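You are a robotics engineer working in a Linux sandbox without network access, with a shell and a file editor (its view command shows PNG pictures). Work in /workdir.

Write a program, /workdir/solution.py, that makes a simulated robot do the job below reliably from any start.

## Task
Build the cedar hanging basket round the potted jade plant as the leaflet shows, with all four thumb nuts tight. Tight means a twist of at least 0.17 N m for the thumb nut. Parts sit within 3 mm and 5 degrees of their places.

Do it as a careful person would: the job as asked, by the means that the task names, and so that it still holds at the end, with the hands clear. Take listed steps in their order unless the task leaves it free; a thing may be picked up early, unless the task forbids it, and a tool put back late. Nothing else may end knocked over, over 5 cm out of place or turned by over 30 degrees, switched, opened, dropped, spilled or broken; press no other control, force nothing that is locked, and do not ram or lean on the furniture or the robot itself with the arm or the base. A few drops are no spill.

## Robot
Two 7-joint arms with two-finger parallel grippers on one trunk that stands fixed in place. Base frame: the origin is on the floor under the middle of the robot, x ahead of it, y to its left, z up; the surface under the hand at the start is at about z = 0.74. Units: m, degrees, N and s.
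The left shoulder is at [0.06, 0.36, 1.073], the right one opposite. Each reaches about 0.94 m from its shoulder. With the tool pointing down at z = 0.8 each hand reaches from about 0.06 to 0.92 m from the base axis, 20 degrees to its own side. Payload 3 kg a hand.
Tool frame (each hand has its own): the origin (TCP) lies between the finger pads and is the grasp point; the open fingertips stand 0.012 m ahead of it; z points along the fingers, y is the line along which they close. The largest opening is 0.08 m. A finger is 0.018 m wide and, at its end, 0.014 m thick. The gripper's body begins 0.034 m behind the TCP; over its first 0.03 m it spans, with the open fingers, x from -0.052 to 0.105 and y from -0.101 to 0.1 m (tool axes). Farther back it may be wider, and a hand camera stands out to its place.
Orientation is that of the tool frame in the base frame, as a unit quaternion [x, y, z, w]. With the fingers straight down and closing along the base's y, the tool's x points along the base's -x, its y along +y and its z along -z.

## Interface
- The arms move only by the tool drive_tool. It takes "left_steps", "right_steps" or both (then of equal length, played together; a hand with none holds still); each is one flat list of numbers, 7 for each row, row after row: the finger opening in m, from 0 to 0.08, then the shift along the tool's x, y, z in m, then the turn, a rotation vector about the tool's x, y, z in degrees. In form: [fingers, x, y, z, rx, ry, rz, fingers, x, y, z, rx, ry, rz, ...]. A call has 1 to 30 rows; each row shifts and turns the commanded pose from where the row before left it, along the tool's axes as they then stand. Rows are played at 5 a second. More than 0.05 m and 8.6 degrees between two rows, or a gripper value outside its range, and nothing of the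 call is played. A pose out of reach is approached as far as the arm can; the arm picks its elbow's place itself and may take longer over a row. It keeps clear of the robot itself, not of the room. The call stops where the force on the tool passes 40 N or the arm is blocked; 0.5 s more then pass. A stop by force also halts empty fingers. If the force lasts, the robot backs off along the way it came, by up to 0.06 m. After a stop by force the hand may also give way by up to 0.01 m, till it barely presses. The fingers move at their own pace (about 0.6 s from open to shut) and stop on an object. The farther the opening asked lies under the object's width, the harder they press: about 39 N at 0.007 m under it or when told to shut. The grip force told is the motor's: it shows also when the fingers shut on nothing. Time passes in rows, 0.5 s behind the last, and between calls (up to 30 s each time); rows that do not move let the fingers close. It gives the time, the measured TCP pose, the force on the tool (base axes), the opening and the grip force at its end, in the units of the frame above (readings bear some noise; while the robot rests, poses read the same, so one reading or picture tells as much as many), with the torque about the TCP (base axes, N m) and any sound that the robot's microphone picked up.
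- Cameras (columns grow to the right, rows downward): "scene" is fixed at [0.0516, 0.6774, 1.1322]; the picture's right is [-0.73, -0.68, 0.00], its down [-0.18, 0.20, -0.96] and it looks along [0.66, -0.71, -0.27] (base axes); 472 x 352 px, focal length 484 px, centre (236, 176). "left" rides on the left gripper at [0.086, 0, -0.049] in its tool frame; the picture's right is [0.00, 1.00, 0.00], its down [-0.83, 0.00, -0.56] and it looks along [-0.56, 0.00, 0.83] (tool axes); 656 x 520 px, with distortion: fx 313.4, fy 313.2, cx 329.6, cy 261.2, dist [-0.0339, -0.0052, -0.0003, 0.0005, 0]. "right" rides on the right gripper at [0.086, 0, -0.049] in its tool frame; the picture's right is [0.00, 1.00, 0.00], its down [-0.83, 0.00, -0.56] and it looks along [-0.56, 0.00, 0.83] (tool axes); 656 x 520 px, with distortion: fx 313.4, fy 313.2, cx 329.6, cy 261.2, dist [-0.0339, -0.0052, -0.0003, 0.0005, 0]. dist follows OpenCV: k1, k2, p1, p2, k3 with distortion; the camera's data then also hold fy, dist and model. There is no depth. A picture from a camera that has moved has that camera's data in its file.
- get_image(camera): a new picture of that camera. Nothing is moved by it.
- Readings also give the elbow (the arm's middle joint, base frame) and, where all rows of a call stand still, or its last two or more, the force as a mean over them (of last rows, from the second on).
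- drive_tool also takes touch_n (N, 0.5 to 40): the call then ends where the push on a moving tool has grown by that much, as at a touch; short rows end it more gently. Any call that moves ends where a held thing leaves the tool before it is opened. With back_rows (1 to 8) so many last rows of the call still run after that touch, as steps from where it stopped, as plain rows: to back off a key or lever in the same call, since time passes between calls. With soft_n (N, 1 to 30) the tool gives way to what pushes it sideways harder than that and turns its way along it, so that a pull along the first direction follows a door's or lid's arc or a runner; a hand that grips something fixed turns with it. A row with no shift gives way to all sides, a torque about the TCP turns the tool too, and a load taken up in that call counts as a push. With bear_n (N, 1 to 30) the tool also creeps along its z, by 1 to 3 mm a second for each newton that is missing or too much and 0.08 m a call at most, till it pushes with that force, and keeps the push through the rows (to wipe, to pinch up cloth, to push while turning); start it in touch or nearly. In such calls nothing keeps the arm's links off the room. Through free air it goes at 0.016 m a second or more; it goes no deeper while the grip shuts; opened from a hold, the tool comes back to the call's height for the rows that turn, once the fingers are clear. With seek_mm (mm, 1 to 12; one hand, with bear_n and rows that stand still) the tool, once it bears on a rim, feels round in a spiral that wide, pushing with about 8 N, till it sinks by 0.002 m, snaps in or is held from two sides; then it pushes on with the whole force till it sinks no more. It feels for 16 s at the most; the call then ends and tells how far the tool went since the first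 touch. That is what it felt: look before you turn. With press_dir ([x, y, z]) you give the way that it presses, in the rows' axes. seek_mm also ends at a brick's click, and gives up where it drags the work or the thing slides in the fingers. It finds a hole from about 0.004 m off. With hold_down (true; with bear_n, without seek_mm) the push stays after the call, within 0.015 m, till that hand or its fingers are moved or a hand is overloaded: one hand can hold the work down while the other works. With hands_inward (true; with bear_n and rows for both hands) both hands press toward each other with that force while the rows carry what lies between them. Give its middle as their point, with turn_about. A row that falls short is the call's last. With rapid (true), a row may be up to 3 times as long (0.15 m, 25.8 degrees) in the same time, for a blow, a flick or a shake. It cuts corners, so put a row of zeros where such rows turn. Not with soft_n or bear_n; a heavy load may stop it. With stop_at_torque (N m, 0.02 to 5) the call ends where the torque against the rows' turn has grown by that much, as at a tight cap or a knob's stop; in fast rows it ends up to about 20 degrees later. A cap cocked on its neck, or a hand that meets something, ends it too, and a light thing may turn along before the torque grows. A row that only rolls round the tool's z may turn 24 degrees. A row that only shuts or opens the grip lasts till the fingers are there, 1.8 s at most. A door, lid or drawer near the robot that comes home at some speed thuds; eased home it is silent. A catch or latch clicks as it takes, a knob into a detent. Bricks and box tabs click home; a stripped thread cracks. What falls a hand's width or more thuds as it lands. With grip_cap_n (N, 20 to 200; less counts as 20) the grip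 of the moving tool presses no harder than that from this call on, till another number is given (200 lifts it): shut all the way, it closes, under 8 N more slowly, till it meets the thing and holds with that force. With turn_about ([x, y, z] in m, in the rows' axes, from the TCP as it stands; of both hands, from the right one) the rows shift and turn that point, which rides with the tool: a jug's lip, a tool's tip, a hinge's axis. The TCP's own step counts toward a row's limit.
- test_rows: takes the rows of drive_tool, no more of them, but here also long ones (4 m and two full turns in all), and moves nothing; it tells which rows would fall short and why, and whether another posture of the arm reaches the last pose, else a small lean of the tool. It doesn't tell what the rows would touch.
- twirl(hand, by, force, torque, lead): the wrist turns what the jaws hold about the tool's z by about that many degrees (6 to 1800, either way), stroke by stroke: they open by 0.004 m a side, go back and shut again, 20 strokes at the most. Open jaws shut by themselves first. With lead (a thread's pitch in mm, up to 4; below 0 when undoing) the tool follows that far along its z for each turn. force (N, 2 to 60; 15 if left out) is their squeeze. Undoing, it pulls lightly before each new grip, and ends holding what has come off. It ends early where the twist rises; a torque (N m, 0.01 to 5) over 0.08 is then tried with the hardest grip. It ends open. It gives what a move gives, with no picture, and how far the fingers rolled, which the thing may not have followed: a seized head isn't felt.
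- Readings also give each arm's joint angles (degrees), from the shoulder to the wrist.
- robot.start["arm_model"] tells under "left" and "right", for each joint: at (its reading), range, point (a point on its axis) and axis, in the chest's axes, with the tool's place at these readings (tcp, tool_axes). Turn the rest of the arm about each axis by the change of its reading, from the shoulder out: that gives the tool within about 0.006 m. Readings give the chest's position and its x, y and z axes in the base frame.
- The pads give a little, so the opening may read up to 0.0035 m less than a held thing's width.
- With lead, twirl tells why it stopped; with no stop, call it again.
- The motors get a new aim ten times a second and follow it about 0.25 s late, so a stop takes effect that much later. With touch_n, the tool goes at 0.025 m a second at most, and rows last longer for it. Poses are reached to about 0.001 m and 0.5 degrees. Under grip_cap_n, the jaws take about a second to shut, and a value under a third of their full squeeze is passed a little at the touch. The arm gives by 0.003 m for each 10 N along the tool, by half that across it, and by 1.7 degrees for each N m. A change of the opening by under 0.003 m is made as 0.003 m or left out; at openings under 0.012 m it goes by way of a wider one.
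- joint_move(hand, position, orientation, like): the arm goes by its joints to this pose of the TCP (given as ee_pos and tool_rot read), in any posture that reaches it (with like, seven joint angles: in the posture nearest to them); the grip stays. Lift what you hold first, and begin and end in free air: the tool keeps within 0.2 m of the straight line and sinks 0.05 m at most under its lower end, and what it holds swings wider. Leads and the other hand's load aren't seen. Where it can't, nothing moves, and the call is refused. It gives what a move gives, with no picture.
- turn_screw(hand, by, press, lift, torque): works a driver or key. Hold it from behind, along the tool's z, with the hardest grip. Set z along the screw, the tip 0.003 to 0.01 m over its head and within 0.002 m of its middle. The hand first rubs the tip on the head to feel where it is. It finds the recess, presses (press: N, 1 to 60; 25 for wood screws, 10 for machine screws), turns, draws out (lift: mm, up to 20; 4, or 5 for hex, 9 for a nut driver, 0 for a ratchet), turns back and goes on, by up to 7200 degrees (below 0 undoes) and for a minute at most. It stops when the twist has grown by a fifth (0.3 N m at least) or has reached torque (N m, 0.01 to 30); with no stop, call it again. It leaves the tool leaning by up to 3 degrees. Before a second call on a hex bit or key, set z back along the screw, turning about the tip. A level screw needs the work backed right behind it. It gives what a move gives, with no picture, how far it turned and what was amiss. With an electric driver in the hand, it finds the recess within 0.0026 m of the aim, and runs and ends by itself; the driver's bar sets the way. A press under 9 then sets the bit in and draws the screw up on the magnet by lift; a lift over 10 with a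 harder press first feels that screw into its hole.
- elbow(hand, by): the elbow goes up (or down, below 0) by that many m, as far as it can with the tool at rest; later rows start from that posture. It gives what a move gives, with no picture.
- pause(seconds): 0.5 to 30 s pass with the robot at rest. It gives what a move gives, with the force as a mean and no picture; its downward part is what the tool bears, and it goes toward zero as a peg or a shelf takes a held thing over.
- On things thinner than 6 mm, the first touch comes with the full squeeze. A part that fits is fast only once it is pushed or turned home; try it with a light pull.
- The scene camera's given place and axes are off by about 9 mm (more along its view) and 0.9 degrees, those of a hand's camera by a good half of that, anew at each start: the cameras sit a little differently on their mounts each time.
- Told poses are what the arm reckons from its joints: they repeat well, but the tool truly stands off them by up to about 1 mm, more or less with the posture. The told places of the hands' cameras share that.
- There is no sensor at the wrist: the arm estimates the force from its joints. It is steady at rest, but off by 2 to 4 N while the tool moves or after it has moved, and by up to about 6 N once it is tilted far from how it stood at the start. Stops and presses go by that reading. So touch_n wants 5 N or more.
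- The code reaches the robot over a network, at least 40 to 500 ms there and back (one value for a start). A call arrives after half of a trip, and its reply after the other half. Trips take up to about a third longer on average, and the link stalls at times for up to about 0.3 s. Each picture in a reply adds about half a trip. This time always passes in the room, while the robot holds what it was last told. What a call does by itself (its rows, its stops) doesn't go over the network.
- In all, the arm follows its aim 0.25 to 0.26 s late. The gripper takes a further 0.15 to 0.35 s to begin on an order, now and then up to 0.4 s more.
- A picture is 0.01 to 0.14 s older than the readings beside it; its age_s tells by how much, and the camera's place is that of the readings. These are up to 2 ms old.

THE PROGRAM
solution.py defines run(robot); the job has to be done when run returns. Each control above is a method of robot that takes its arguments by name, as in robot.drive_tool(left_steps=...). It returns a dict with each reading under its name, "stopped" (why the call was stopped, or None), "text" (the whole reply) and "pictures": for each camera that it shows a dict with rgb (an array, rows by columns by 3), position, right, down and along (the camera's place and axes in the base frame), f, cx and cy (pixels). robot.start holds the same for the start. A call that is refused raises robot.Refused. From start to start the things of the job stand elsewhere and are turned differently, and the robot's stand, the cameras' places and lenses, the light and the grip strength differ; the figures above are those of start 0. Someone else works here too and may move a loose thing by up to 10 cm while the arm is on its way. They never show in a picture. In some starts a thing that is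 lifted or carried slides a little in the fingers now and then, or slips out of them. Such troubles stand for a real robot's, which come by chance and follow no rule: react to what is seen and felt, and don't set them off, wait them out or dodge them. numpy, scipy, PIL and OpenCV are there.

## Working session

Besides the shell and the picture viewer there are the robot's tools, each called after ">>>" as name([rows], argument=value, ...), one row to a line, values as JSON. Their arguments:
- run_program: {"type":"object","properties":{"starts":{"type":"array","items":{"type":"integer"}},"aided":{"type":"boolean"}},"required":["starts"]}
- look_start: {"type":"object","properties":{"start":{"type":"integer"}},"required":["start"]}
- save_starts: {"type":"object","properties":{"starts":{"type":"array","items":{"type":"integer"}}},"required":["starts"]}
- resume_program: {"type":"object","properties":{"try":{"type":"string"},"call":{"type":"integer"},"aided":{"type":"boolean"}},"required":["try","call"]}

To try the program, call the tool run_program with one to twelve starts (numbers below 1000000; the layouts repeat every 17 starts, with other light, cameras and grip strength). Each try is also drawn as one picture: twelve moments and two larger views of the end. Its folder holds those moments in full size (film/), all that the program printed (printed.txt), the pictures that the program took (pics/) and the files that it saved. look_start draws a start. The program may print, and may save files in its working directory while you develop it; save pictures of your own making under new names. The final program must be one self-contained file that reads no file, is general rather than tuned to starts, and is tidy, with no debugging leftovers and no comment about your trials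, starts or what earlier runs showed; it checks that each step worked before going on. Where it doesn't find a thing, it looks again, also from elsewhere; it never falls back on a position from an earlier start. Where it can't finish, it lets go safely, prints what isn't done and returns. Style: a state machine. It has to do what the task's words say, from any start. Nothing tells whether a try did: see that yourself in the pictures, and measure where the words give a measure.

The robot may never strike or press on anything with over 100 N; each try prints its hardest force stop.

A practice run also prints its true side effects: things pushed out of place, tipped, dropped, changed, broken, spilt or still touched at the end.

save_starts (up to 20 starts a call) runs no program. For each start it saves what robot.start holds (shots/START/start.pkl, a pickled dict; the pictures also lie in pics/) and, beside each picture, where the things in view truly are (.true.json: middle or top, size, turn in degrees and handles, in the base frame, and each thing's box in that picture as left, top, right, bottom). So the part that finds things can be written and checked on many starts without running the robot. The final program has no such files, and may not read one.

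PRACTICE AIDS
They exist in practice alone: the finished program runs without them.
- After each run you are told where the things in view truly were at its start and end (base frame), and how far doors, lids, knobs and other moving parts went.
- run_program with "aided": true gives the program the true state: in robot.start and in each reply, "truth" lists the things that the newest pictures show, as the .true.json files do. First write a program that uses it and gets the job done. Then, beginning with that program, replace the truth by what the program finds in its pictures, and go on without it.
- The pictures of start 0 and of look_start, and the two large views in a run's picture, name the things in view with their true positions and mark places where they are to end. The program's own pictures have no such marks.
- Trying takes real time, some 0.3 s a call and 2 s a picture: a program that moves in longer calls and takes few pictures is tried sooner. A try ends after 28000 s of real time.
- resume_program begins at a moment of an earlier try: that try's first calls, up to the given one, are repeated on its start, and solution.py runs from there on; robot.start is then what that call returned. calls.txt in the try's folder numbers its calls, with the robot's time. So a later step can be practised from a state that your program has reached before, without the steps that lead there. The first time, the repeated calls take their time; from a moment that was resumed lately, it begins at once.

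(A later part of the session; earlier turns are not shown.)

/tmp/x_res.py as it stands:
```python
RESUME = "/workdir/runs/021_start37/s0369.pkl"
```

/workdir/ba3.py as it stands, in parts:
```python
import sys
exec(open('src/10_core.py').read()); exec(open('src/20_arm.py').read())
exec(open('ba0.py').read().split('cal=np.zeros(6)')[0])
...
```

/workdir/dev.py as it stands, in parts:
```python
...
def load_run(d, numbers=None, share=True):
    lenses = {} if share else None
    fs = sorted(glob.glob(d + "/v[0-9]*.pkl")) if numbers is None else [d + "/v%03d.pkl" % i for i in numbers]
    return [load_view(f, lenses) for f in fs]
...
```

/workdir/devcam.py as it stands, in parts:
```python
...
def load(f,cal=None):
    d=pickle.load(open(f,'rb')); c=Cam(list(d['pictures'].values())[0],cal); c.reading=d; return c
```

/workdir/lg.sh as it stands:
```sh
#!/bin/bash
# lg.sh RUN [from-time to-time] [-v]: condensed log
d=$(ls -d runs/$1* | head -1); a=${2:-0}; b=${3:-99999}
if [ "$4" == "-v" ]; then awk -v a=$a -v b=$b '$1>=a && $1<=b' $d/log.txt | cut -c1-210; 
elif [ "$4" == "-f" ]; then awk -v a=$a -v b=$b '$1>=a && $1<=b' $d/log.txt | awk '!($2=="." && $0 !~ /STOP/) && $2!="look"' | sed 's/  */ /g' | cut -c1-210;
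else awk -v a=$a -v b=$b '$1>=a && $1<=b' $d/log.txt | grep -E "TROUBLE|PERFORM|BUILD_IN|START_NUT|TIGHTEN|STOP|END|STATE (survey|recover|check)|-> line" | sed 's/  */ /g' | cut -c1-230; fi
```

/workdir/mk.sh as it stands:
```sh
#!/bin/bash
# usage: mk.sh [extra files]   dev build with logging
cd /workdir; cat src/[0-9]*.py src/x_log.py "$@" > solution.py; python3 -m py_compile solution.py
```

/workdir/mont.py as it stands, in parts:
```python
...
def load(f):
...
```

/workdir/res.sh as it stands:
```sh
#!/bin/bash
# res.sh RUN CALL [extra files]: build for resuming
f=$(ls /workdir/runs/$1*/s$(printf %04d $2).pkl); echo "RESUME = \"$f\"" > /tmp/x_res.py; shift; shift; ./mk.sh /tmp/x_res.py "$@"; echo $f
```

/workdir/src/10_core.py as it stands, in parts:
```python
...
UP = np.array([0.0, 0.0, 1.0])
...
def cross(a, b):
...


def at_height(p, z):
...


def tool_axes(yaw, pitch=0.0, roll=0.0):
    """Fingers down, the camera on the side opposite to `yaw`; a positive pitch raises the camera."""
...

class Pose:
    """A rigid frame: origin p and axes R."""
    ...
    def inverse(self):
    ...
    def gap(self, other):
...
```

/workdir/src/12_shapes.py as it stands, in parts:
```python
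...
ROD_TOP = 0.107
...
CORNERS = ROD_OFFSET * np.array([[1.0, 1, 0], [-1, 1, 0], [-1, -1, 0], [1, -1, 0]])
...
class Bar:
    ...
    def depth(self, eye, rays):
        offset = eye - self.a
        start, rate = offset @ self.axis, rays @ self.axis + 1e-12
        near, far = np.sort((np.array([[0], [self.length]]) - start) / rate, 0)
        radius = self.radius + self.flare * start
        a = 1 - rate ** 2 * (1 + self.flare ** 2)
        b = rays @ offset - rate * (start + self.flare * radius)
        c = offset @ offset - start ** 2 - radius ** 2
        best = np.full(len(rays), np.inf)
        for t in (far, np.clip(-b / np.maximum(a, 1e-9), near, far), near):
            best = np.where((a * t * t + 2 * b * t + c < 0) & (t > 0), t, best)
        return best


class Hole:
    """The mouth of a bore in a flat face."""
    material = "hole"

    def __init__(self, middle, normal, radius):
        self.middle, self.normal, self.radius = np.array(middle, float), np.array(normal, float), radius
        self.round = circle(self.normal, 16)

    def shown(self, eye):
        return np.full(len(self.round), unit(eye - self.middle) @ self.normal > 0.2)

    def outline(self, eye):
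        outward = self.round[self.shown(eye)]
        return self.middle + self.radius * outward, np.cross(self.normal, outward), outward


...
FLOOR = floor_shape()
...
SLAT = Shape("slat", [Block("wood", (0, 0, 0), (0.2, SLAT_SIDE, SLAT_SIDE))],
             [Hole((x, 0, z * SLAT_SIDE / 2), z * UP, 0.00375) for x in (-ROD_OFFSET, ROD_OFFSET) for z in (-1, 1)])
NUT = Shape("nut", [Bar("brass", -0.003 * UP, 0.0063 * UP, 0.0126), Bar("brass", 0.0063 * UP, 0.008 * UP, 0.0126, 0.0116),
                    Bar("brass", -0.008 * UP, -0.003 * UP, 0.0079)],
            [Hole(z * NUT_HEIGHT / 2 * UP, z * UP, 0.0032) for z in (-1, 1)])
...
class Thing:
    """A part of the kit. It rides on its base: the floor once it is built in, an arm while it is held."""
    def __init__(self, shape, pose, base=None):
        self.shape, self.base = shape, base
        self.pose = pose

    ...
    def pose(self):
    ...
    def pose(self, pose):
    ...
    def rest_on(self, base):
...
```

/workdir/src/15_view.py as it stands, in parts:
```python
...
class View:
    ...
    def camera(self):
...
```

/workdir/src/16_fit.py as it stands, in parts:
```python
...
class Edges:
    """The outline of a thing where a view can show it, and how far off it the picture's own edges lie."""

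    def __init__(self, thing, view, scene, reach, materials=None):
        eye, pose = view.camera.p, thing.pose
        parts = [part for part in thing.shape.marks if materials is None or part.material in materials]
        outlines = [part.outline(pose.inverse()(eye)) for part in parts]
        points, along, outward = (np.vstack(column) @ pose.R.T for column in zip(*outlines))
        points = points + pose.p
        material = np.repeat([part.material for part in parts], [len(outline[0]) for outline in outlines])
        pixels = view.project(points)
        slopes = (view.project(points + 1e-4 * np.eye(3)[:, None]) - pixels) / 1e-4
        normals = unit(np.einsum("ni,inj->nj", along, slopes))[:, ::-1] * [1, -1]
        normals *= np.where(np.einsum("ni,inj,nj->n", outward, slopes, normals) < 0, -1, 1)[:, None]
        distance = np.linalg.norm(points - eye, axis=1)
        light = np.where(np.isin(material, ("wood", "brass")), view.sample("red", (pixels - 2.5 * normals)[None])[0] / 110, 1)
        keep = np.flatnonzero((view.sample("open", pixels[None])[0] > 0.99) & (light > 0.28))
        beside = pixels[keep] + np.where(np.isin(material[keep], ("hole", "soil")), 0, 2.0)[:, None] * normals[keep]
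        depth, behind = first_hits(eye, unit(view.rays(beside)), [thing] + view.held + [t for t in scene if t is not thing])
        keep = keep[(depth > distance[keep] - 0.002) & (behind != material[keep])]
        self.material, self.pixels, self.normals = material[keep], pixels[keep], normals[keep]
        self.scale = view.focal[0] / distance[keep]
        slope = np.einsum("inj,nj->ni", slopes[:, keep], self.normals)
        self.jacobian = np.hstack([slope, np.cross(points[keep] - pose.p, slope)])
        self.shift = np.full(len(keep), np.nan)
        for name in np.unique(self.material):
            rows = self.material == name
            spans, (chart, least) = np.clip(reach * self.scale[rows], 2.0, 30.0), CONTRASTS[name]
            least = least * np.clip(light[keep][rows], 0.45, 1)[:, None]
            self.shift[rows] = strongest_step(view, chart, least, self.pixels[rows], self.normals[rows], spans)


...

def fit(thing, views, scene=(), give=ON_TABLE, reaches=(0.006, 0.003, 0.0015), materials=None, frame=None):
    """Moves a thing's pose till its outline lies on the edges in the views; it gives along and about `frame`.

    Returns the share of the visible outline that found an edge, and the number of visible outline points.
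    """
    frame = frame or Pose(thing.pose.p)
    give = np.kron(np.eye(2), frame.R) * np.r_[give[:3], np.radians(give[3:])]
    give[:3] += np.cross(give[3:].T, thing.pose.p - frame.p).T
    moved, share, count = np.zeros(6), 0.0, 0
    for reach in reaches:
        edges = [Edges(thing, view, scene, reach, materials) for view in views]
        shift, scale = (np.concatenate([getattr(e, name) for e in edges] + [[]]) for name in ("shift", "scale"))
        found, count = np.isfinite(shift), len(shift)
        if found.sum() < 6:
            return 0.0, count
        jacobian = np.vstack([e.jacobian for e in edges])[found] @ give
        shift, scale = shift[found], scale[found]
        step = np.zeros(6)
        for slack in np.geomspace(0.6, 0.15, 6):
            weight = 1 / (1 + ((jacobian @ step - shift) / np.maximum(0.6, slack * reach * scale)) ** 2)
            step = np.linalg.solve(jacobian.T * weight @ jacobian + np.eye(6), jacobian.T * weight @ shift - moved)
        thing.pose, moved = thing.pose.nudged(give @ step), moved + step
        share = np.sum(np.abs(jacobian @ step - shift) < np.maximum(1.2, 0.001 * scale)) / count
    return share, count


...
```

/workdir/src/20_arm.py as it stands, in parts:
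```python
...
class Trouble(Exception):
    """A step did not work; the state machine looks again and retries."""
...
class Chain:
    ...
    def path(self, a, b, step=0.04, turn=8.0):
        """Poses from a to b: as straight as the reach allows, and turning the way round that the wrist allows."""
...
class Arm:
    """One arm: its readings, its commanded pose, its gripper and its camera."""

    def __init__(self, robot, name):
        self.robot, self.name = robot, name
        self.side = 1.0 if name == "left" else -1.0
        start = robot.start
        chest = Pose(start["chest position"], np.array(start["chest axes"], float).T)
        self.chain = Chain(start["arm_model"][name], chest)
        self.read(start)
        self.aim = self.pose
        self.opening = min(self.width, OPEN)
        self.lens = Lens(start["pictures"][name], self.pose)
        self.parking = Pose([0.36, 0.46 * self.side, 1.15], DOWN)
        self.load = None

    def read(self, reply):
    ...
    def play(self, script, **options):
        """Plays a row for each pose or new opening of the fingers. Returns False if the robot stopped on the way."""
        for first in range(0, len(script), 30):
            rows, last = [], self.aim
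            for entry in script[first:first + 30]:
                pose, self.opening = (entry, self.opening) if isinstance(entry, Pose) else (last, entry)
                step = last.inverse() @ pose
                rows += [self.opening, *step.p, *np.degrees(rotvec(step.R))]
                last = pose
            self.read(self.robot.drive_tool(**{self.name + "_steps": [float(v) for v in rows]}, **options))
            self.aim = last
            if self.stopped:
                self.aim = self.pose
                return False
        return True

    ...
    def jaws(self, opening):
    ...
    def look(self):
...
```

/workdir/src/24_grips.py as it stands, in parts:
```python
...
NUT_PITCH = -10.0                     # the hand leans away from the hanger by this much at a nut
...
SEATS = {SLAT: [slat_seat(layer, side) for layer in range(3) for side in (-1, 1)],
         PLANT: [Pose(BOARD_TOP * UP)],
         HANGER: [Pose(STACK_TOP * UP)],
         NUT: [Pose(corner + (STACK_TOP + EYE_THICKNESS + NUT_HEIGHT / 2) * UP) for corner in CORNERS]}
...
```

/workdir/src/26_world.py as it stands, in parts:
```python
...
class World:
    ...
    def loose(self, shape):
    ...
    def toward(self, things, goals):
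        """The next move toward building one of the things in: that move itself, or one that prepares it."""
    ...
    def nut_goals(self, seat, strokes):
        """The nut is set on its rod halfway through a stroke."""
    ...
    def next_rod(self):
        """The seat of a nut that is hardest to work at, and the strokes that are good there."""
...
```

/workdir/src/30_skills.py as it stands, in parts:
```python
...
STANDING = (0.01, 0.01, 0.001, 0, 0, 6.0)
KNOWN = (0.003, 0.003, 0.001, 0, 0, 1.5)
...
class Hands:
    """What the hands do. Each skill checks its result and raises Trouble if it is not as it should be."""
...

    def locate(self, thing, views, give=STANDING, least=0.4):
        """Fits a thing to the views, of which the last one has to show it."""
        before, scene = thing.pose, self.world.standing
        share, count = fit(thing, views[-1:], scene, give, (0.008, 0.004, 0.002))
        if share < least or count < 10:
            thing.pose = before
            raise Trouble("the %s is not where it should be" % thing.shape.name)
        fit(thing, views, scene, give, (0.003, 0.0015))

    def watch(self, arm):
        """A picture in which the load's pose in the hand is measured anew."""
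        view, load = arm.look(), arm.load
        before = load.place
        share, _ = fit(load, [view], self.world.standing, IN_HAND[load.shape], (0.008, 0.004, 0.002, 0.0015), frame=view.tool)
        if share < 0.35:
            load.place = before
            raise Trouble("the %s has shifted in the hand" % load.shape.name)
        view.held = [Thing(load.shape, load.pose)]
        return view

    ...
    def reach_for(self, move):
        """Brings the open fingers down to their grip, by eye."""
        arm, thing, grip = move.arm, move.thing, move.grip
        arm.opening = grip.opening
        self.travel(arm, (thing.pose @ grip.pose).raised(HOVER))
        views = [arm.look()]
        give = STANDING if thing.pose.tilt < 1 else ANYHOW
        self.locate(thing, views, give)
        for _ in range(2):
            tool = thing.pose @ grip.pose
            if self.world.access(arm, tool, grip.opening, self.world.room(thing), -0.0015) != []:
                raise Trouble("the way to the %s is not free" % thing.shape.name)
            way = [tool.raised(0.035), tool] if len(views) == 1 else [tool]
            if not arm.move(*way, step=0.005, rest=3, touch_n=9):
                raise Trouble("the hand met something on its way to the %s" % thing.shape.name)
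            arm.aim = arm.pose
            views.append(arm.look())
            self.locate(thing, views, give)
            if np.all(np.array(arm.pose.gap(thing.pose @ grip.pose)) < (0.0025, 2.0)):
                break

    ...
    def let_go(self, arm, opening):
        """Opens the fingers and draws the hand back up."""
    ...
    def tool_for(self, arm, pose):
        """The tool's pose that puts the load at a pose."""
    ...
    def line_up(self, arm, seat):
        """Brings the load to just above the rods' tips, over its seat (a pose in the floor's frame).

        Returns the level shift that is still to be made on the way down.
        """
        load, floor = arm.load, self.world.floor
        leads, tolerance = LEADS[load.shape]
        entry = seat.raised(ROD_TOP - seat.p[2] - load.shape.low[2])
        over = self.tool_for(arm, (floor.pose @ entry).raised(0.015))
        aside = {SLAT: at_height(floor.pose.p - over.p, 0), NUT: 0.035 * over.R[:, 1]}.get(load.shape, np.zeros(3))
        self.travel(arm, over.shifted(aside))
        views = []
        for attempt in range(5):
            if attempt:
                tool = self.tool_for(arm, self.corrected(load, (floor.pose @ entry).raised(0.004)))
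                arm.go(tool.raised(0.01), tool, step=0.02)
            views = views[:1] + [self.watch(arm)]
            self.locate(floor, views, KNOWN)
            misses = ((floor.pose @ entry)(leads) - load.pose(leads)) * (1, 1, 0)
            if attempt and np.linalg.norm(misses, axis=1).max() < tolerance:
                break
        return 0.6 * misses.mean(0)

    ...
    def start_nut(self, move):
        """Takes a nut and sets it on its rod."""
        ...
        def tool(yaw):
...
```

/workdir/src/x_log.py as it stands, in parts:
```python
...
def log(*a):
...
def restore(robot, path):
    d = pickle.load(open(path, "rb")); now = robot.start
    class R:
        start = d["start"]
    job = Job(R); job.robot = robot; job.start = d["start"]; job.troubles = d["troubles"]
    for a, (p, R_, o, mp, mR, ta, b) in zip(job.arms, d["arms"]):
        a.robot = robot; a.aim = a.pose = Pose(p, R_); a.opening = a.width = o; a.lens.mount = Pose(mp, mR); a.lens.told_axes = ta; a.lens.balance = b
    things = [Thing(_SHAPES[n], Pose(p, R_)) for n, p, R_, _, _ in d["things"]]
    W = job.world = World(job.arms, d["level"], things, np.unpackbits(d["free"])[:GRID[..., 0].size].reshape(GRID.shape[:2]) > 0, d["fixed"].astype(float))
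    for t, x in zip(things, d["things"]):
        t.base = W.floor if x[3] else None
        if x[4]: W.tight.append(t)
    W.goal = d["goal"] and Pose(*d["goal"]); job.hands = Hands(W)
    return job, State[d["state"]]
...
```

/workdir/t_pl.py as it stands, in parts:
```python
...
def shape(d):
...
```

View /workdir/v/m.png

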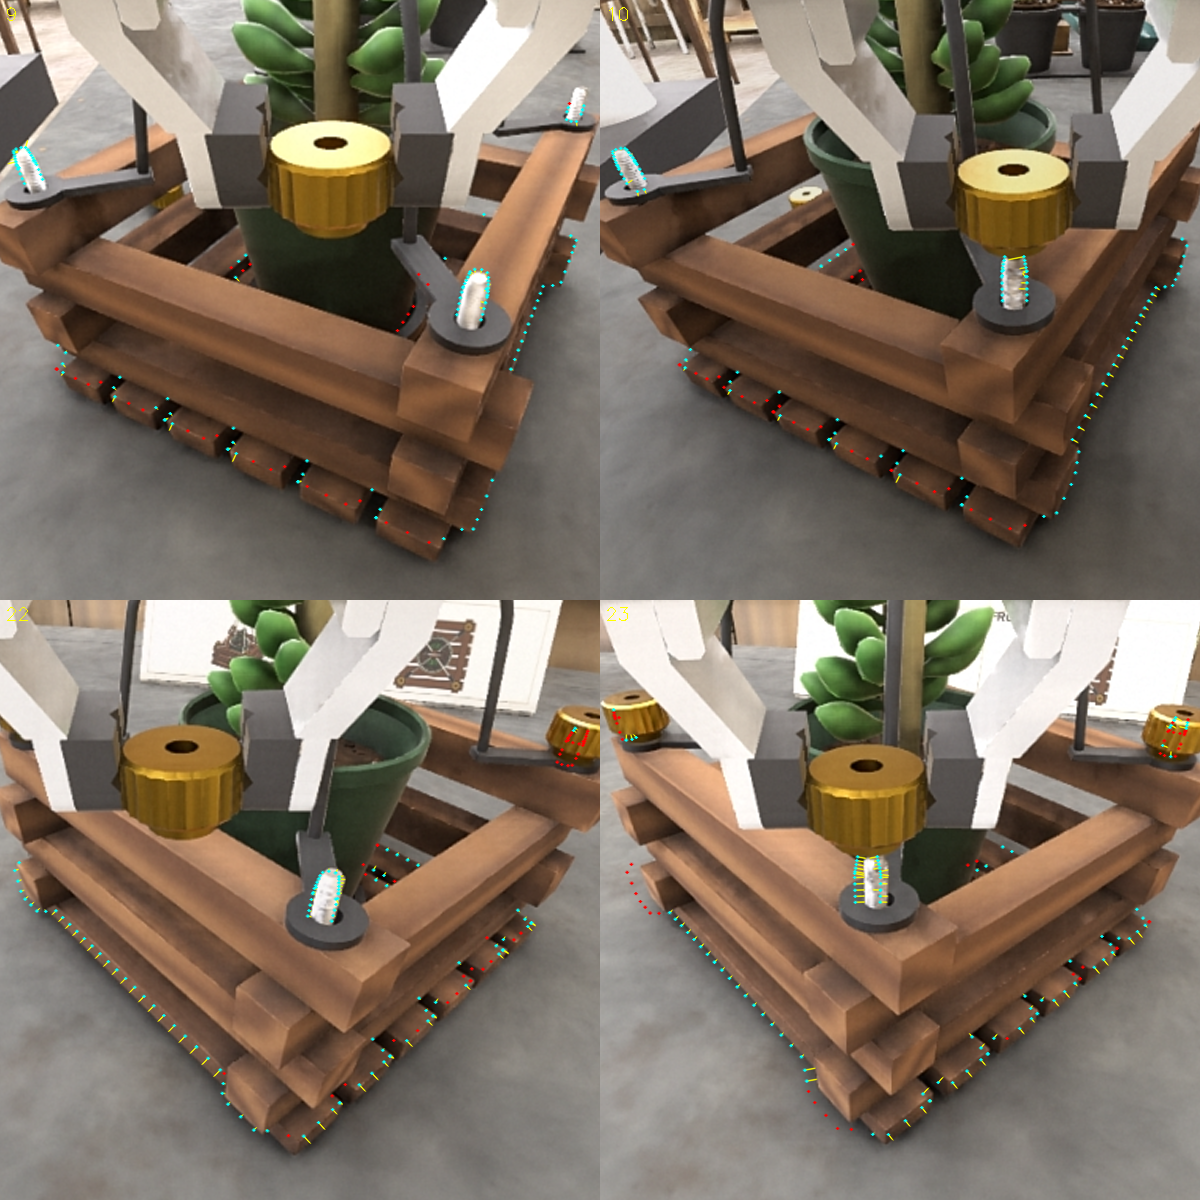

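```bash
cd /workdir; python3 - <<'E'
import re
s=open('src/12_shapes.py').read()
old=s[s.index("        best = np.full(len(rays), np.inf)\n        for t in (far"):s.index("class Hole:")]
new='''        best = np.full(len(rays), np.inf)
        entry = (-b - np.sqrt(np.maximum(b * b - a * c, 0))) / np.where(np.abs(a) < 1e-9, 1e-9, a) + 1e-5
        for t in (np.clip(entry, near, far), near):
            best = np.where((a * t * t + 2 * b * t + c < 0) & (t > 0), t, best)
        return best


'''
s=s.replace(old,new)
open('src/12_shapes.py','w').write(s)

s=open('src/16_fit.py').read()
s=s.replace("def __init__(self, thing, view, scene, reach, materials=None):\n        eye, pose = view.camera.p, thing.pose\n        parts = [part for part in thing.shape.marks if materials is None or part.material in materials]",
"def __init__(self, thing, view, scene, reach, material, pivot):\n        eye, pose = view.camera.p, thing.pose\n        parts = [part for part in thing.shape.marks if material in (None, part.material)]")
s=s.replace("np.cross(points[keep] - pose.p, slope)","np.cross(points[keep] - pivot, slope)")
s=s.replace("reaches=(0.006, 0.003, 0.0015), materials=None, frame=None):","reaches=(0.006, 0.003, 0.0015), material=None, frame=None, riders=()):")
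s=s.replace("edges = [Edges(thing, view, scene, reach, materials) for view in views]","edges = [Edges(part, view, scene, reach, material, thing.pose.p) for view in views for part in (thing, *riders)]")
open('src/16_fit.py','w').write(s)

s=open('src/20_arm.py').read()
s=s.replace("        self.aim = self.pose\n        self.opening = min","        self.opening = min")
s=s.replace("""            self.aim = last
            if self.stopped:
                self.aim = self.pose
                return False""","""            if self.stopped:
                return False""")
s=s.replace("        self.aim = self.pose\n","")
s=s.replace("self.aim","self.pose").replace("its readings, its commanded pose, its gripper","its readings, its gripper")
open('src/20_arm.py','w').write(s)
for f in ('26_world','30_skills','40_job'):
    s=open('src/%s.py'%f).read()
    s=s.replace("            arm.aim = arm.pose\n","").replace(".aim",".pose")
    open('src/%s.py'%f,'w').write(s)
s=open('src/x_log.py').read()
s=s.replace("a.aim = a.pose =","a.pose =").replace("a.aim","a.pose")
open('src/x_log.py','w').write(s)

s=open('src/30_skills.py').read()
old=s[s.index("    def locate("):s.index("    def watch(")]
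new='''    def locate(self, thing, views, give=STANDING, material=None):
        """Fits a thing to the views, of which the last one has to show it; in the end only by one material, if given."""
        before, scene = thing.pose, self.world.standing
        slats = [other for other in scene if other.base is thing and other.shape is SLAT]
        share, count = fit(thing, views[-1:], scene, give, (0.008, 0.004, 0.002), riders=slats)
        if share < 0.4 or count < 10:
            thing.pose = before
            raise Trouble("the %s is not where it should be" % thing.shape.name)
        fit(thing, views, scene, give, (0.003, 0.0015), material)

'''
s=s.replace(old,new)
s=s.replace("            self.locate(floor, views, KNOWN)\n            misses","            self.locate(floor, views, KNOWN, \"steel\" if load.shape is NUT else None)\n            misses")
s=s.replace("tool_for(arm, pose):","tool_for(arm, pose):").replace("return pose @ arm.load.pose.inverse() @ arm.pose","return pose @ arm.load.place.inverse()")
open('src/30_skills.py','w').write(s)
E
grep -n "aim" src/[0-9]*.py t_plan.py dev.py; grep -n "Edges(" *.py src/*; cat dev.py
```

```text
t_plan.py:28:            if a is not m.arm: a.aim=a.parking
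t_plan.py:31:            W.route(a,(m.thing.pose@m.grip.pose).raised(HOVER)); a.aim=(m.thing.pose@m.grip.pose).raised(0.02)
t_plan.py:35:        except Trouble as e: out.append("!!ROUTE%d"%(a.load is not None)); FAILS.append((a,a.aim,a.load,m))
t_plan.py:36:        a.load=None; m.thing.base=None; m.thing.pose=m.goal; a.aim=(m.goal@m.grip.pose).raised(HOVER)
dev.py:27:    e = Edges(thing, view, scene, reach, materials)
solution.py:545:        edges = [Edges(thing, view, scene, reach, materials) for view in views]
t_dims2.py:5:        t.shape = make(**p); s = np.concatenate([(lambda e: e.shift / np.maximum(0.8, 0.0008 * e.scale))(Edges(t, v, scene, 0.003, mats)) for v in views])
t_dims3.py:5:        t.shape = make(**p); s = np.concatenate([(lambda e: e.shift / np.maximum(0.8, 0.0008 * e.scale))(Edges(t, v, scene, 0.003, mats)) for v in views])
t_nut.py:12:        s=np.concatenate([Edges(x,v,[],0.0015).shift for v in V]); s=s[np.isfinite(s)]; c.append(np.mean(np.log1p((s/0.4)**2)))
t_pl.py:14:        s=np.concatenate([Edges(x,v,[],0.002).shift for v in V]); s=s[np.isfinite(s)]; c.append(np.mean(np.log1p((s/0.4)**2)))
t_pot.py:17:            t.shape=sh; S+=[Edges(t,v,(),0.003).shift for v in vs]
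src/16_fit.py:80:        edges = [Edges(part, view, scene, reach, material, thing.pose.p) for view in views for part in (thing, *riders)]
import sys, glob, pickle, json, os, re
import numpy as np, cv2
exec("".join(open(f).read() for f in sorted(glob.glob("/workdir/src/[0-9]*.py"))))
np.set_printoptions(precision=4, suppress=True, linewidth=200)
from mont import mont
def log(*a): pass
def load_view(f, lenses=None):
    d = pickle.load(open(f, "rb")); pic = dict(d["picture"]); pic["rgb"] = cv2.imdecode(pic["rgb"], 1)
    lens = None if lenses is None else lenses.get(d["hand"])
    if lens is None:
        lens = Lens.__new__(Lens); lens.mount = Pose(d["lens"][0], d["lens"][1]); lens.told_axes = d["lens"][2]; lens.balance = d["lens"][3]
        if lenses is not None: lenses[d["hand"]] = lens
    v = View(pic, Pose(d["p"], d["R"]), d["width"], lens); v.hand = d["hand"]; v.truth = d["truth"]; v.clock = d["clock"]; v.number = int(f[-7:-4])
    v.world = [Thing({s.name: s for s in (FLOOR, SLAT, NUT, PLANT, HANGER)}[n], Pose(p, R)) for n, p, R in d.get("world", [])]
    return v
def rundir(n, start=None):
    return sorted(glob.glob("/workdir/runs/%03d_start%s" % (n, "*" if start is None else start)))[0]
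def load_run(d, numbers=None, share=True):
    lenses = {} if share else None
    fs = sorted(glob.glob(d + "/v[0-9]*.pkl")) if numbers is None else [d + "/v%03d.pkl" % i for i in numbers]
    return [load_view(f, lenses) for f in fs]
def upright(v, label=True):
    im = v.rgb[::-1, ::-1, ::-1].copy()
    if label: cv2.putText(im, str(v.number), (5, 25), 0, 0.8, (0, 255, 255), 2)
    return im
def overlay(thing, view, scene=(), size=380, reach=0.004, materials=None):
    e = Edges(thing, view, scene, reach, materials)
    px = view.project(thing.cloud); lo, hi = px.min(0), px.max(0); c = (lo + hi) / 2; h = min((hi - lo).max() / 2 + 8, 330); k = size / (2 * h)
    M = np.array([[-k, 0, size / 2 + k * c[0]], [0, -k, size / 2 + k * c[1]]])
    im = cv2.warpAffine(view.rgb[..., ::-1].copy(), M, (size, size), flags=cv2.INTER_CUBIC)
    for p, n, s in zip(e.pixels, e.normals, e.shift):
        a = M @ np.r_[p, 1]
        if np.isfinite(s):
            b = M @ np.r_[p + n * s, 1]; cv2.line(im, tuple((a * 16).astype(int)), tuple((b * 16).astype(int)), (0, 255, 255), 1, cv2.LINE_AA, 4)
        cv2.circle(im, tuple((a * 16).astype(int)), 16, (255, 255, 0) if np.isfinite(s) else (0, 0, 255), -1, cv2.LINE_AA, 4)
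    cv2.putText(im, str(view.number), (5, 20), 0, 0.6, (0, 255, 255), 1)
    return im
class FakeRobot:
    def __init__(self, n=0): self.start = pickle.load(open("/workdir/shots/%d/start.pkl" % n, "rb"))
if __name__ == "__main__":
    d, cols, scale = sys.argv[1:4]
    d = d if "/" in d else glob.glob("/workdir/runs/%s*" % d)[0]
    mont([upright(v) for v in load_run(d, [int(i) for i in sys.argv[4:]])], int(cols), "/workdir/v/m.png", float(scale))
```

```bash
cd /workdir; sed -i 's/\.aim/.pose/g' t_plan.py; sed -i 's/e = Edges(thing, view, scene, reach, materials)/e = Edges(thing, view, scene, reach, materials, thing.pose.p)/' dev.py
python3 - <<'E'
s=open('/workdir/dev.py').read()
s=s.replace("    return v\ndef rundir","""    v.load = [v.world[i] for i in d.get("held", [])]; v.held = [Thing(t.shape, t.pose) for t in v.load]
    for t in v.world:
        fl = next(x for x in v.world if x.shape is FLOOR)
        if t is not fl and t not in v.load and any((fl.pose.inverse() @ t.pose).gap(s)[0] < 0.004 for s in SEATS[t.shape]): t.rest_on(fl)
    return v
def rundir""")
open('/workdir/dev.py','w').write(s)
E
cat > t_rod.py <<'E'
from dev import *
d=rundir(22)
for pair in ((9,10),(15,16),(15,17),(22,23),(22,24)):
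    V=load_run(d,pair,False); a=V[0]
    fl=next(t for t in a.world if t.shape is FLOOR)
    class W: standing=[t for t in a.world if t not in a.load]
    H=Hands(W)
    T=next(t for t in a.truth if t['name']=='basket floor')
    k=np.argmin(np.linalg.norm(fl.pose(CORNERS)[:,:2]-a.tool.p[:2],axis=1))
    print(pair,'start',fl.pose(CORNERS[k]+ROD_TOP*UP),fl.pose.yaw, T['centre'],T['yaw'])
    for vs in (V[:1],V):
        s=fit(Thing(FLOOR,fl.pose),vs[-1:],[],KNOWN,(0.001,))
        H.locate(fl,vs,KNOWN,"steel"); print('   ',fl.pose(CORNERS[k]+ROD_TOP*UP),round(fl.pose.yaw,2),fl.pose.p, fit(fl,vs[-1:],W.standing,(0,)*6,(0.002,),riders=[t for t in W.standing if t.base and t.shape is SLAT]), fit(fl,vs[-1:],W.standing,(0,)*6,(0.002,),"steel"))
E
python3 t_rod.py
```

```text
(9, 10) start [ 0.5237 -0.1913  0.8488] 57.53538347628656 [0.499, -0.08, 0.793] -122.0
    [ 0.5238 -0.1911  0.8476] 57.48 [ 0.4994 -0.0806  0.7406] (np.float64(0.7361702127659574), 235) (np.float64(0.9), 60)
    [ 0.5239 -0.1909  0.8475] 57.49 [ 0.4994 -0.0805  0.7405] (np.float64(0.6601941747572816), 206) (np.float64(0.96), 50)
(15, 16) start [0.4751 0.0299 0.8475] 57.46699654411902 [0.5, -0.081, 0.793] -123.0
    [0.4746 0.0293 0.8462] 57.41 [ 0.4989 -0.0812  0.7392] (np.float64(0.6390041493775933), 241) (np.float64(0.6923076923076923), 78)
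    [0.4746 0.0292 0.8462] 57.42 [ 0.4989 -0.0813  0.7392] (np.float64(0.59), 200) (np.float64(0.8627450980392157), 51)
(15, 17) start [0.4751 0.0299 0.8475] 57.46699654411902 [0.5, -0.081, 0.793] -123.0
    [0.4746 0.0293 0.8462] 57.41 [ 0.4989 -0.0812  0.7392] (np.float64(0.6390041493775933), 241) (np.float64(0.6923076923076923), 78)
    [0.4747 0.0292 0.8463] 57.34 [ 0.4988 -0.0813  0.7393] (np.float64(0.6019900497512438), 201) (np.float64(0.94), 50)
(22, 23) start [ 0.3883 -0.1052  0.8466] 57.25270093403041 [0.498, -0.082, 0.793] -123.0
    [ 0.3885 -0.1058  0.8474] 56.87 [ 0.4992 -0.0825  0.7404] (np.float64(0.6736842105263158), 190) (np.float64(1.0), 28)
    [ 0.3881 -0.1058  0.8477] 56.91 [ 0.4988 -0.0824  0.7407] (np.float64(0.6823529411764706), 170) (np.float64(1.0), 23)
(22, 24) start [ 0.3883 -0.1052  0.8466] 57.25270093403041 [0.498, -0.082, 0.793] -123.0
    [ 0.3885 -0.1058  0.8474] 56.87 [ 0.4992 -0.0825  0.7404] (np.float64(0.6736842105263158), 190) (np.float64(1.0), 28)
    [ 0.3884 -0.1058  0.8476] 56.88 [ 0.4991 -0.0825  0.7406] (np.float64(0.6867469879518072), 166) (np.float64(1.0), 21)
```

```bash
cd /workdir; cat > src/x_e2.py <<'E'
def EXPERIMENT(job, state):
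    world, hands = job.world, job.hands
    seat, strokes = world.next_rod()
    move, direct = world.toward(world.loose(NUT), world.nut_goals(seat, strokes))
    hands.start_nut(move)
    arm, nut = move.arm, move.thing
    stroke = next(s for s in strokes if s.arm is arm)
    axis = at_height(nut.pose.p, world.level + seat.p[2] + 0.009)
    tool = lambda yaw: Pose(axis, tool_axes(yaw, NUT_PITCH))
    def truth():
        arm.look()
        n = min([t for t in _TRUTH[0] if t["name"] == "thumb nut"], key=lambda t: np.linalg.norm(t["centre"] - axis))
        f = next(t for t in _TRUTH[0] if t["name"] == "basket floor")
        log("TRUE nut", n["centre"], n["yaw"], "floor", f["centre"], f["yaw"])
    def regrip(): arm.play([0.035] + arm.chain.path(arm.pose, tool(stroke.high)) + [tool(stroke.high), 0.0])
    turned = 0
    truth()
    while turned + stroke.width < 5.75 * 360:
        regrip(); arm.move(tool(stroke.low), rest=3); turned += stroke.width
    truth(); done = False; base = []
    for _ in range(4):
        regrip(); log("TURNED", turned)
        for yaw in np.arange(stroke.high - 4, stroke.low, -4):
            arm.move(tool(yaw), turn=2.0, rest=3); turned += 4
            base.append(arm.torque[2])
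            if len(base) > 3 and base[-1] - np.median(base[:10]) > 0.2:
                truth(); done += 1
                if done >= 6: break
        if done: break
    log("TURNED", turned)
    for _ in range(3): arm.play([arm.pose] * 3)
    arm.read(job.robot.pause(seconds=1))
    truth(); arm.jaws(0.035); arm.play([arm.pose] * 3); truth()
    regrip(); arm.play([arm.pose] * 3); truth()
    for yaw in np.arange(stroke.high - 1, stroke.high - 9, -1):
        arm.move(tool(yaw), turn=2.0, rest=3); truth()
    arm.jaws(0.035); arm.play([arm.pose] * 3); truth()
    hands.let_go(arm, 0.035)
E
./res.sh 022 457 src/x_e2.py
```

```text
/workdir/runs/022_start37/s0457.pkl
```

>>> resume_program(try="022_start37", call=457, aided=true)

```text
start 37: the program ran to its end; ended at 1198 s after 145 calls; force stops 0; side effects: none; picture: runs/023_start37/film.png
truly, at the start (base frame, m): basket floor middle [0.706, -0.125, 0.793], turned -96.0 degrees; cedar slat middle [0.478, 0.128, 0.75], turned 157.0 degrees; cedar slat middle [0.629, 0.177, 0.75], turned -94.0 degrees; cedar slat middle [0.688, 0.117, 0.75], turned -90.0 degrees; cedar slat middle [0.75, 0.132, 0.75], turned -91.0 degrees; cedar slat middle [0.793, 0.105, 0.75], turned 89.0 degrees; cedar slat middle [0.835, 0.127, 0.75], turned -89.0 degrees; potted jade plant middle [0.485, -0.338, 0.818], turned -8.0 degrees; basket hanger middle [0.776, -0.48, 0.862], turned -179.0 degrees; thumb nut middle [0.524, -0.087, 0.748], turned 22.0 degrees; thumb nut middle [0.791, -0.271, 0.748], turned -96.0 degrees; thumb nut middle [0.829, -0.349, 0.748], turned 143.0 degrees; thumb nut middle [0.522, -0.205, 0.748], turned 18.0 degrees; young elephant ear middle [0.59, 0.461, 0.872], turned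 0.0 degrees
truly, at the end (base frame, m): basket floor middle [0.487, -0.082, 0.793], turned -129.0 degrees; cedar slat middle [0.425, -0.032, 0.782], turned 52.0 degrees; cedar slat middle [0.537, -0.02, 0.802], turned -39.0 degrees; cedar slat middle [0.55, -0.132, 0.782], turned -128.0 degrees; cedar slat middle [0.438, -0.145, 0.802], turned -39.0 degrees; cedar slat middle [0.55, -0.133, 0.822], turned 51.0 degrees; cedar slat middle [0.425, -0.033, 0.822], turned -128.0 degrees; potted jade plant middle [0.488, -0.082, 0.83], turned 53.0 degrees; basket hanger middle [0.487, -0.083, 0.953], turned -128.0 degrees; thumb nut middle [0.474, 0.03, 0.843], turned -40.0 degrees; thumb nut middle [0.791, -0.271, 0.748], turned -96.0 degrees; thumb nut middle [0.829, -0.349, 0.748], turned 143.0 degrees; thumb nut middle [0.5, -0.195, 0.843], turned -9.0 degrees
```

```bash
cd /workdir; ./lg.sh 023 880 1300 -v | grep -v look | sed 's/  */ /g' | sed 's/q \[[^]]*\]//; s/el [-0-9.]*//; s/tilt [0-9.]*//' | awk '{print}' | cut -c1-120 | awk 'NR<22 || NR>48'
```

```text
 880.9 . 464 l [0.3908 0.0594 0.7766] yaw -60.8  F [-0.4 0.7 -1.3] Tz -0.03 w 0.0238   
 880.9 LINE_UP 
 883.7 . 465 l [0.5096 0.0345 0.8801] yaw -82.2  F [-1.9 -0.1 -1.6] Tz 0.07 w 0.0238   
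 883.7 fit nut held 0.94/33 by [0.1 0.3 0.4] [-0. -0. 0.] ERR [-0.4 -0.2 0.5] yaw -22.1 /0
 883.7 fit floor [3] 0.65/238 by [-0.4 -0.7 -0.8] [ 0. 0. -0.2] ERR [-0.9 -0.3 0.2] yaw 0.2 /0
 883.7 fit floor [3] 0.79/78 by [-0.1 -0.1 -0.6] [0. 0. 0.] ERR [-1. -0.4 -0.3] yaw 0.3 /0
 885.9 . 467 l [0.475 0.0284 0.8672] yaw -82.2  F [-3. -1.1 0.2] Tz 0.09 w 0.0238   
 885.9 fit nut held 0.85/33 by [ 0. -0.1 -0. ] [ 0. 0. -0.] ERR [ 0. -0.3 0.6] yaw -22.1 /0
 885.9 fit floor [4] 0.61/199 by [0.3 0.1 0.6] [0. 0. 0.] ERR [-0.7 -0.3 0.3] yaw 0.3 /0
 885.9 fit floor [3, 4] 0.81/128 by [-0.2 -0.1 -0.6] [ 0. 0. -0.] ERR [-0.9 -0.4 -0.4] yaw 0.3 /0
 885.9 -> line_up [-0.02 -0.32 0. ]
 888.3 . 469 l [0.4748 0.0282 0.8576] yaw -82.2  F [-1.7 1.9 2.9] Tz 0.03 w 0.0238   STOP stopped in row 8 (left hand): 
 888.3 fit nut held 0.91/33 by [0. 0. 0.] [-0.1 -0. -0. ] ERR [-0.2 0.5 -0. ] yaw -21.1 /0
 888.3 TRUE nut [0.475, 0.029, 0.849] -1.0 floor [0.499, -0.081, 0.793] -123.0
 892.4 . 472 l [0.4751 0.0285 0.8531] yaw -22.4  F [-0.7 2.9 -0.9] Tz 0.02 w 0.0238   
 896.7 . 473 l [0.4743 0.0296 0.853 ] yaw -143.0  F [-1. -2.4 0.7] Tz 0.09 w 0.0238   
 901.9 . 474 l [0.4741 0.0301 0.8521] yaw -21.9  F [-4.7 2.9 1. ] Tz 0.10 w 0.0238   
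 906.2 . 475 l [0.4757 0.0295 0.8518] yaw -142.9  F [-2.8 2.2 0.3] Tz -0.02 w 0.0238   
 911.6 . 476 l [0.4745 0.0295 0.8541] yaw -22.1  F [-2.3 3.5 0.7] Tz 0.03 w 0.0238   
 916.0 . 477 l [0.4749 0.0292 0.8538] yaw -143.0  F [-1.3 1.1 3.5] Tz 0.07 w 0.0238   
 921.3 . 478 l [0.4748 0.0286 0.8513] yaw -22.4  F [-2.8 1.4 -0.3] Tz -0.06 w 0.0238   
 1055.7 TRUE nut [0.476, 0.029, 0.845] 111.0 floor [0.498, -0.081, 0.795] -123.0
 1061.0 . 507 l [0.4753 0.0297 0.8545] yaw -22.7  F [-3.2 0.6 2.1] Tz -0.05 w 0.0235   
 1061.0 TURNED 2040.0
 1062.6 . 508 l [0.4753 0.0297 0.8544] yaw -26.3  F [-2.9 6.3 5.6] Tz -0.09 w 0.0235   
 1064.3 . 509 l [0.4753 0.0297 0.8544] yaw -30.9  F [-0.4 3.9 8.8] Tz -0.01 w 0.0235   
 1065.9 . 510 l [0.4753 0.0297 0.8543] yaw -34.3  F [-3.2 4.8 11.1] Tz 0.10 w 0.0235   
 1067.7 . 511 l [0.4753 0.0296 0.8543] yaw -38.6  F [-0.7 5.6 15.1] Tz 0.06 w 0.0235   
 1069.2 . 512 l [0.4753 0.0297 0.8541] yaw -42.5  F [-3.3 7.6 18.9] Tz -0.06 w 0.0235   
 1071.0 . 513 l [0.4753 0.0297 0.854 ] yaw -46.6  F [-1. 8.6 18.5] Tz 0.03 w 0.0235   
 1072.5 . 514 l [0.4754 0.0294 0.8531] yaw -50.4  F [ 4.5 7.4 16.5] Tz 0.00 w 0.0235   
 1074.3 . 515 l [0.4753 0.0295 0.8531] yaw -54.4  F [ 3.5 5.5 16.8] Tz 0.08 w 0.0235   
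 1076.0 . 516 l [0.4753 0.0294 0.8528] yaw -58.4  F [ 5.5 7.1 19.1] Tz 0.07 w 0.0235   
 1077.8 . 517 l [0.4752 0.0295 0.8526] yaw -62.6  F [ 3.8 6.6 16.9] Tz 0.05 w 0.0235   
 1079.3 . 518 l [0.4751 0.0294 0.8524] yaw -66.6  F [ 4.6 3.8 18.6] Tz 0.16 w 0.0235   
 1080.9 . 519 l [0.474 0.0287 0.852 ] yaw -70.8  F [ 6.9 1.2 14.3] Tz -0.05 w 0.0235   
 1082.4 . 520 l [0.474 0.0287 0.852 ] yaw -74.5  F [ 3.3 -0.2 15.5] Tz 0.12 w 0.0235   
 1084.2 . 521 l [0.474 0.0286 0.8519] yaw -78.4  F [-1. 3. 14.] Tz 0.10 w 0.0235   
 1086.0 . 522 l [0.4739 0.0286 0.8519] yaw -82.8  F [ 1. -2.9 12.2] Tz 0.05 w 0.0235   
 1087.5 . 523 l [0.4739 0.0287 0.8519] yaw -86.6  F [ 0.8 -3.4 7.8] Tz 0.02 w 0.0235   
 1089.0 . 524 l [0.474 0.0292 0.8519] yaw -90.6  F [-1.9 -5.4 8.7] Tz 0.10 w 0.0235   
 1090.6 . 525 l [0.4742 0.0304 0.852 ] yaw -94.4  F [-4.3 -4.6 6.9] Tz 0.06 w 0.0235   
 1092.3 . 526 l [0.4741 0.0304 0.852 ] yaw -98.4  F [-5.2 -2.5 6.3] Tz 0.06 w 0.0235   
 1094.1 . 527 l [0.4741 0.0304 0.852 ] yaw -102.5  F [-5.9 0.6 6.3] Tz 0.15 w 0.0235   
 1095.8 . 528 l [0.476 0.0307 0.852 ] yaw -106.7  F [-4.3 4.3 5.7] Tz 0.15 w 0.0235   
 1097.4 . 529 l [0.4751 0.0298 0.8519] yaw -110.6  F [-1.4 3. 1.8] Tz 0.08 w 0.0235   
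 1099.0 . 530 l [0.475 0.0298 0.8519] yaw -114.3  F [-2.1 3.4 0.3] Tz 0.05 w 0.0235   
 1100.8 . 531 l [0.4743 0.0287 0.8521] yaw -118.9  F [-0.9 2.8 2. ] Tz 0.07 w 0.0235   
 1103.0 . 532 l [0.4748 0.0293 0.8537] yaw -122.3  F [-0.1 -0.7 2.1] Tz -0.06 w 0.0235   
 1104.8 . 533 l [0.4751 0.0294 0.8536] yaw -126.8  F [-0.4 1.6 0.6] Tz 0.08 w 0.0235   
 1106.4 . 534 l [0.4749 0.0296 0.8527] yaw -130.3  F [-3.2 1.6 0.7] Tz 0.13 w 0.0235   
 1108.1 . 535 l [0.4748 0.0295 0.8527] yaw -134.4  F [0.1 2.2 1.7] Tz 0.10 w 0.0235   
 1109.9 . 536 l [0.4748 0.0295 0.8527] yaw -138.5  F [-1.2 2.7 0.3] Tz 0.14 w 0.0235   
 1115.8 . 537 l [0.4755 0.0288 0.8543] yaw -22.8  F [0.8 0.6 4.4] Tz 0.01 w 0.0238   
 1115.8 TURNED 2156.0
 1117.3 . 538 l [0.4755 0.0287 0.8543] yaw -26.2  F [2. 0.6 5.2] Tz 0.03 w 0.0238   
 1119.0 . 539 l [0.4754 0.0287 0.8542] yaw -30.4  F [-1.4 0.5 9. ] Tz 0.07 w 0.0238   
 1120.8 . 540 l [0.4753 0.0287 0.8541] yaw -34.6  F [ 2.3 -3.7 12.8] Tz 0.17 w 0.0238   
 1122.3 . 541 l [0.4752 0.0288 0.854 ] yaw -38.6  F [ 3.1 -3.8 13.2] Tz 0.11 w 0.0238   
 1123.9 . 542 l [0.4744 0.0292 0.8535] yaw -42.5  F [ 4.3 -5.5 14.6] Tz 0.18 w 0.0238   
 1125.7 . 543 l [0.474 0.0298 0.8522] yaw -46.9  F [ 1.2 -3.8 15.6] Tz 0.07 w 0.0241   
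 1127.2 . 544 l [0.4739 0.03 0.8512] yaw -50.2  F [-2.7 -0.9 13.8] Tz 0.22 w 0.0241   
 1129.0 . 545 l [0.4739 0.0303 0.8509] yaw -54.6  F [-2.6 0.1 9.6] Tz 0.15 w 0.0241   
 1130.5 . 546 l [0.4739 0.0305 0.8509] yaw -58.7  F [-5.3 1.1 8.3] Tz -0.06 w 0.0238   
 1132.1 . 547 l [0.4742 0.0302 0.851 ] yaw -62.5  F [-4.3 1.7 4.1] Tz 0.06 w 0.0235   
 1133.8 . 548 l [0.476 0.0298 0.8511] yaw -66.2  F [-1.6 5.3 1.9] Tz 0.07 w 0.0235   
 1135.6 . 549 l [0.4751 0.0291 0.8521] yaw -70.4  F [-0.8 4.9 1.1] Tz 0.18 w 0.0235   
 1138.1 . 550 l [0.4746 0.0301 0.8531] yaw -75.1  F [-1.4 -1.2 1.6] Tz 0.09 w 0.0235   
 1139.6 . 551 l [0.475 0.0298 0.8539] yaw -78.2  F [-3.9 0.6 0.8] Tz 0.37 w 0.0235   
 1139.6 TRUE nut [0.476, 0.028, 0.845] -30.0 floor [0.496, -0.083, 0.795] -125.0
 1141.5 . 553 l [0.4752 0.0294 0.8528] yaw -82.6  F [-0.6 1.9 1.1] Tz 0.33 w 0.0238   
 1141.5 TRUE nut [0.476, 0.028, 0.844] -33.0 floor [0.494, -0.083, 0.794] -126.0
 1143.1 . 555 l [0.4744 0.029 0.8526] yaw -86.6  F [3.1 3.4 2.6] Tz 0.23 w 0.0241   
 1144.7 . 556 l [0.4746 0.0294 0.8523] yaw -90.5  F [-1.5 1. 1.3] Tz 0.17 w 0.0241   
 1146.2 . 557 l [0.475 0.0294 0.8531] yaw -94.2  F [ 0.1 -1.5 -0.4] Tz 0.21 w 0.0241   
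 1148.0 . 558 l [0.4747 0.0296 0.8528] yaw -98.8  F [-1.7 0.1 1.3] Tz 0.10 w 0.0241   
 1149.5 . 559 l [0.4743 0.0295 0.8527] yaw -102.7  F [-0.5 0.8 3.3] Tz 0.06 w 0.0238   
 1151.1 . 560 l [0.4746 0.0292 0.8529] yaw -106.5  F [1. 0.6 2.7] Tz 0.15 w 0.0235   
 1152.8 . 561 l [0.4753 0.0294 0.8531] yaw -110.2  F [0.5 0.2 1.9] Tz 0.19 w 0.0235   
 1154.7 . 562 l [0.4746 0.0301 0.8532] yaw -114.3  F [-0.2 0.5 -0.2] Tz 0.39 w 0.0238   
 1154.7 TRUE nut [0.474, 0.029, 0.843] -35.0 floor [0.492, -0.083, 0.793] -126.0
 1156.6 . 564 l [0.4746 0.0297 0.8532] yaw -118.8  F [ 0. -0.1 1. ] Tz 0.27 w 0.0238   
 1156.6 TRUE nut [0.474, 0.029, 0.843] -35.0 floor [0.492, -0.083, 0.793] -126.0
 1158.3 . 566 l [0.4743 0.0295 0.8534] yaw -122.6  F [-2.9 2.3 3.8] Tz 0.23 w 0.0241   
 1159.8 . 567 l [0.4751 0.0294 0.853 ] yaw -126.6  F [ 1.7 -1.7 1.4] Tz 0.09 w 0.0241   
 1161.4 . 568 l [0.4752 0.0294 0.8528] yaw -130.5  F [-3.8 2. 5.8] Tz 0.14 w 0.0241   
 1163.1 . 569 l [0.4745 0.0293 0.8527] yaw -134.6  F [-1. 1.7 3.6] Tz 0.00 w 0.0238   
 1164.9 . 570 l [0.4743 0.0293 0.8527] yaw -138.6  F [-5.4 1. 5.1] Tz 0.10 w 0.0235   
 1164.9 TURNED 2272.0
 1166.0 . 571 l [0.4744 0.0292 0.8526] yaw -138.7  F [-6.2 1.7 6.3] Tz 0.01 w 0.0235   
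 1167.2 . 572 l [0.4745 0.0292 0.8526] yaw -138.9  F [-6.8 2.4 7.4] Tz -0.05 w 0.0235   
 1169.1 . 573 l [0.4744 0.0293 0.8525] yaw -138.9  F [-6.3 2. 8.6] Tz 0.00 w 0.0235   
 1170.7 . 574 l [0.4745 0.0293 0.8525] yaw -138.9  F [-4.3 0.1 5. ] Tz 0.05 w 0.0235   
 1170.7 TRUE nut [0.475, 0.029, 0.843] -35.0 floor [0.492, -0.083, 0.793] -126.0
 1172.5 . 576 l [0.4745 0.0293 0.8524] yaw -138.9  F [-1.7 -0.4 1.6] Tz 0.05 w 0.0345   
 1173.7 . 577 l [0.4745 0.0293 0.8525] yaw -138.9  F [-1.6 -0.4 1.6] Tz 0.06 w 0.0345   
 1173.7 TRUE nut [0.475, 0.029, 0.843] -35.0 floor [0.492, -0.083, 0.793] -126.0
 1178.5 . 579 l [0.4755 0.0292 0.8503] yaw -22.5  F [-2.4 -0.7 -0.6] Tz 0.09 w 0.0238   
 1179.7 . 580 l [0.4755 0.0292 0.8503] yaw -22.4  F [-2.6 -0.7 -0.7] Tz 0.11 w 0.0238   
 1179.7 TRUE nut [0.475, 0.029, 0.843] -35.0 floor [0.492, -0.082, 0.793] -126.0
 1181.2 . 582 l [0.4748 0.0296 0.8515] yaw -23.2  F [-1.2 0.3 -5.4] Tz 0.26 w 0.0238   
 1181.2 TRUE nut [0.474, 0.03, 0.844] -36.0 floor [0.491, -0.082, 0.794] -126.0
 1182.6 . 584 l [0.4748 0.0297 0.8526] yaw -24.6  F [-0.8 3.1 -5.8] Tz 0.21 w 0.0238   
 1182.6 TRUE nut [0.474, 0.03, 0.845] -37.0 floor [0.491, -0.082, 0.795] -127.0
 1184.1 . 586 l [0.4749 0.0292 0.8528] yaw -25.6  F [ 0.2 1.4 -5. ] Tz 0.03 w 0.0238   
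 1184.1 TRUE nut [0.474, 0.029, 0.845] -37.0 floor [0.49, -0.082, 0.795] -127.0
 1185.5 . 588 l [0.4744 0.0297 0.8528] yaw -26.6  F [-1.1 0.7 -7. ] Tz 0.25 w 0.0238   
 1185.5 TRUE nut [0.474, 0.03, 0.845] -38.0 floor [0.489, -0.082, 0.795] -127.0
 1187.0 . 590 l [0.4748 0.0298 0.8529] yaw -27.2  F [-0.8 0.9 -5.1] Tz 0.20 w 0.0238   
 1187.0 TRUE nut [0.474, 0.03, 0.845] -38.0 floor [0.489, -0.082, 0.795] -128.0
 1188.5 . 592 l [0.4752 0.0289 0.8524] yaw -29.0  F [-2.2 -0.3 -5.3] Tz 0.24 w 0.0238   
 1188.5 TRUE nut [0.475, 0.029, 0.845] -39.0 floor [0.488, -0.083, 0.794] -128.0
 1189.9 . 594 l [0.4746 0.0291 0.8525] yaw -29.7  F [-0.4 1.4 -4.4] Tz 0.37 w 0.0238   
 1189.9 TRUE nut [0.474, 0.03, 0.845] -40.0 floor [0.487, -0.082, 0.795] -128.0
 1191.4 . 596 l [0.4745 0.0296 0.8524] yaw -30.2  F [-0.3 0.5 -4.9] Tz 0.27 w 0.0238   
 1191.4 TRUE nut [0.474, 0.03, 0.845] -40.0 floor [0.487, -0.082, 0.795] -129.0
 1193.3 . 598 l [0.4747 0.0292 0.8521] yaw -30.0  F [-3.6 1.1 2.7] Tz 0.00 w 0.0348   
 1194.5 . 599 l [0.4747 0.0293 0.852 ] yaw -30.0  F [-3.7 1.1 2.7] Tz 0.01 w 0.0348   
 1194.5 TRUE nut [0.474, 0.03, 0.843] -40.0 floor [0.487, -0.082, 0.793] -129.0
 1196.1 . 601 l [0.4749 0.0302 0.8749] yaw -30.9  F [-2.1 0.6 2.5] Tz -0.07 w 0.0348   
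 1197.7 . 602 l [0.4745 0.0301 0.9147] yaw -30.9  F [-1.2 0.7 0.9] Tz -0.10 w 0.0348   
 1197.7 END cpu 3
```

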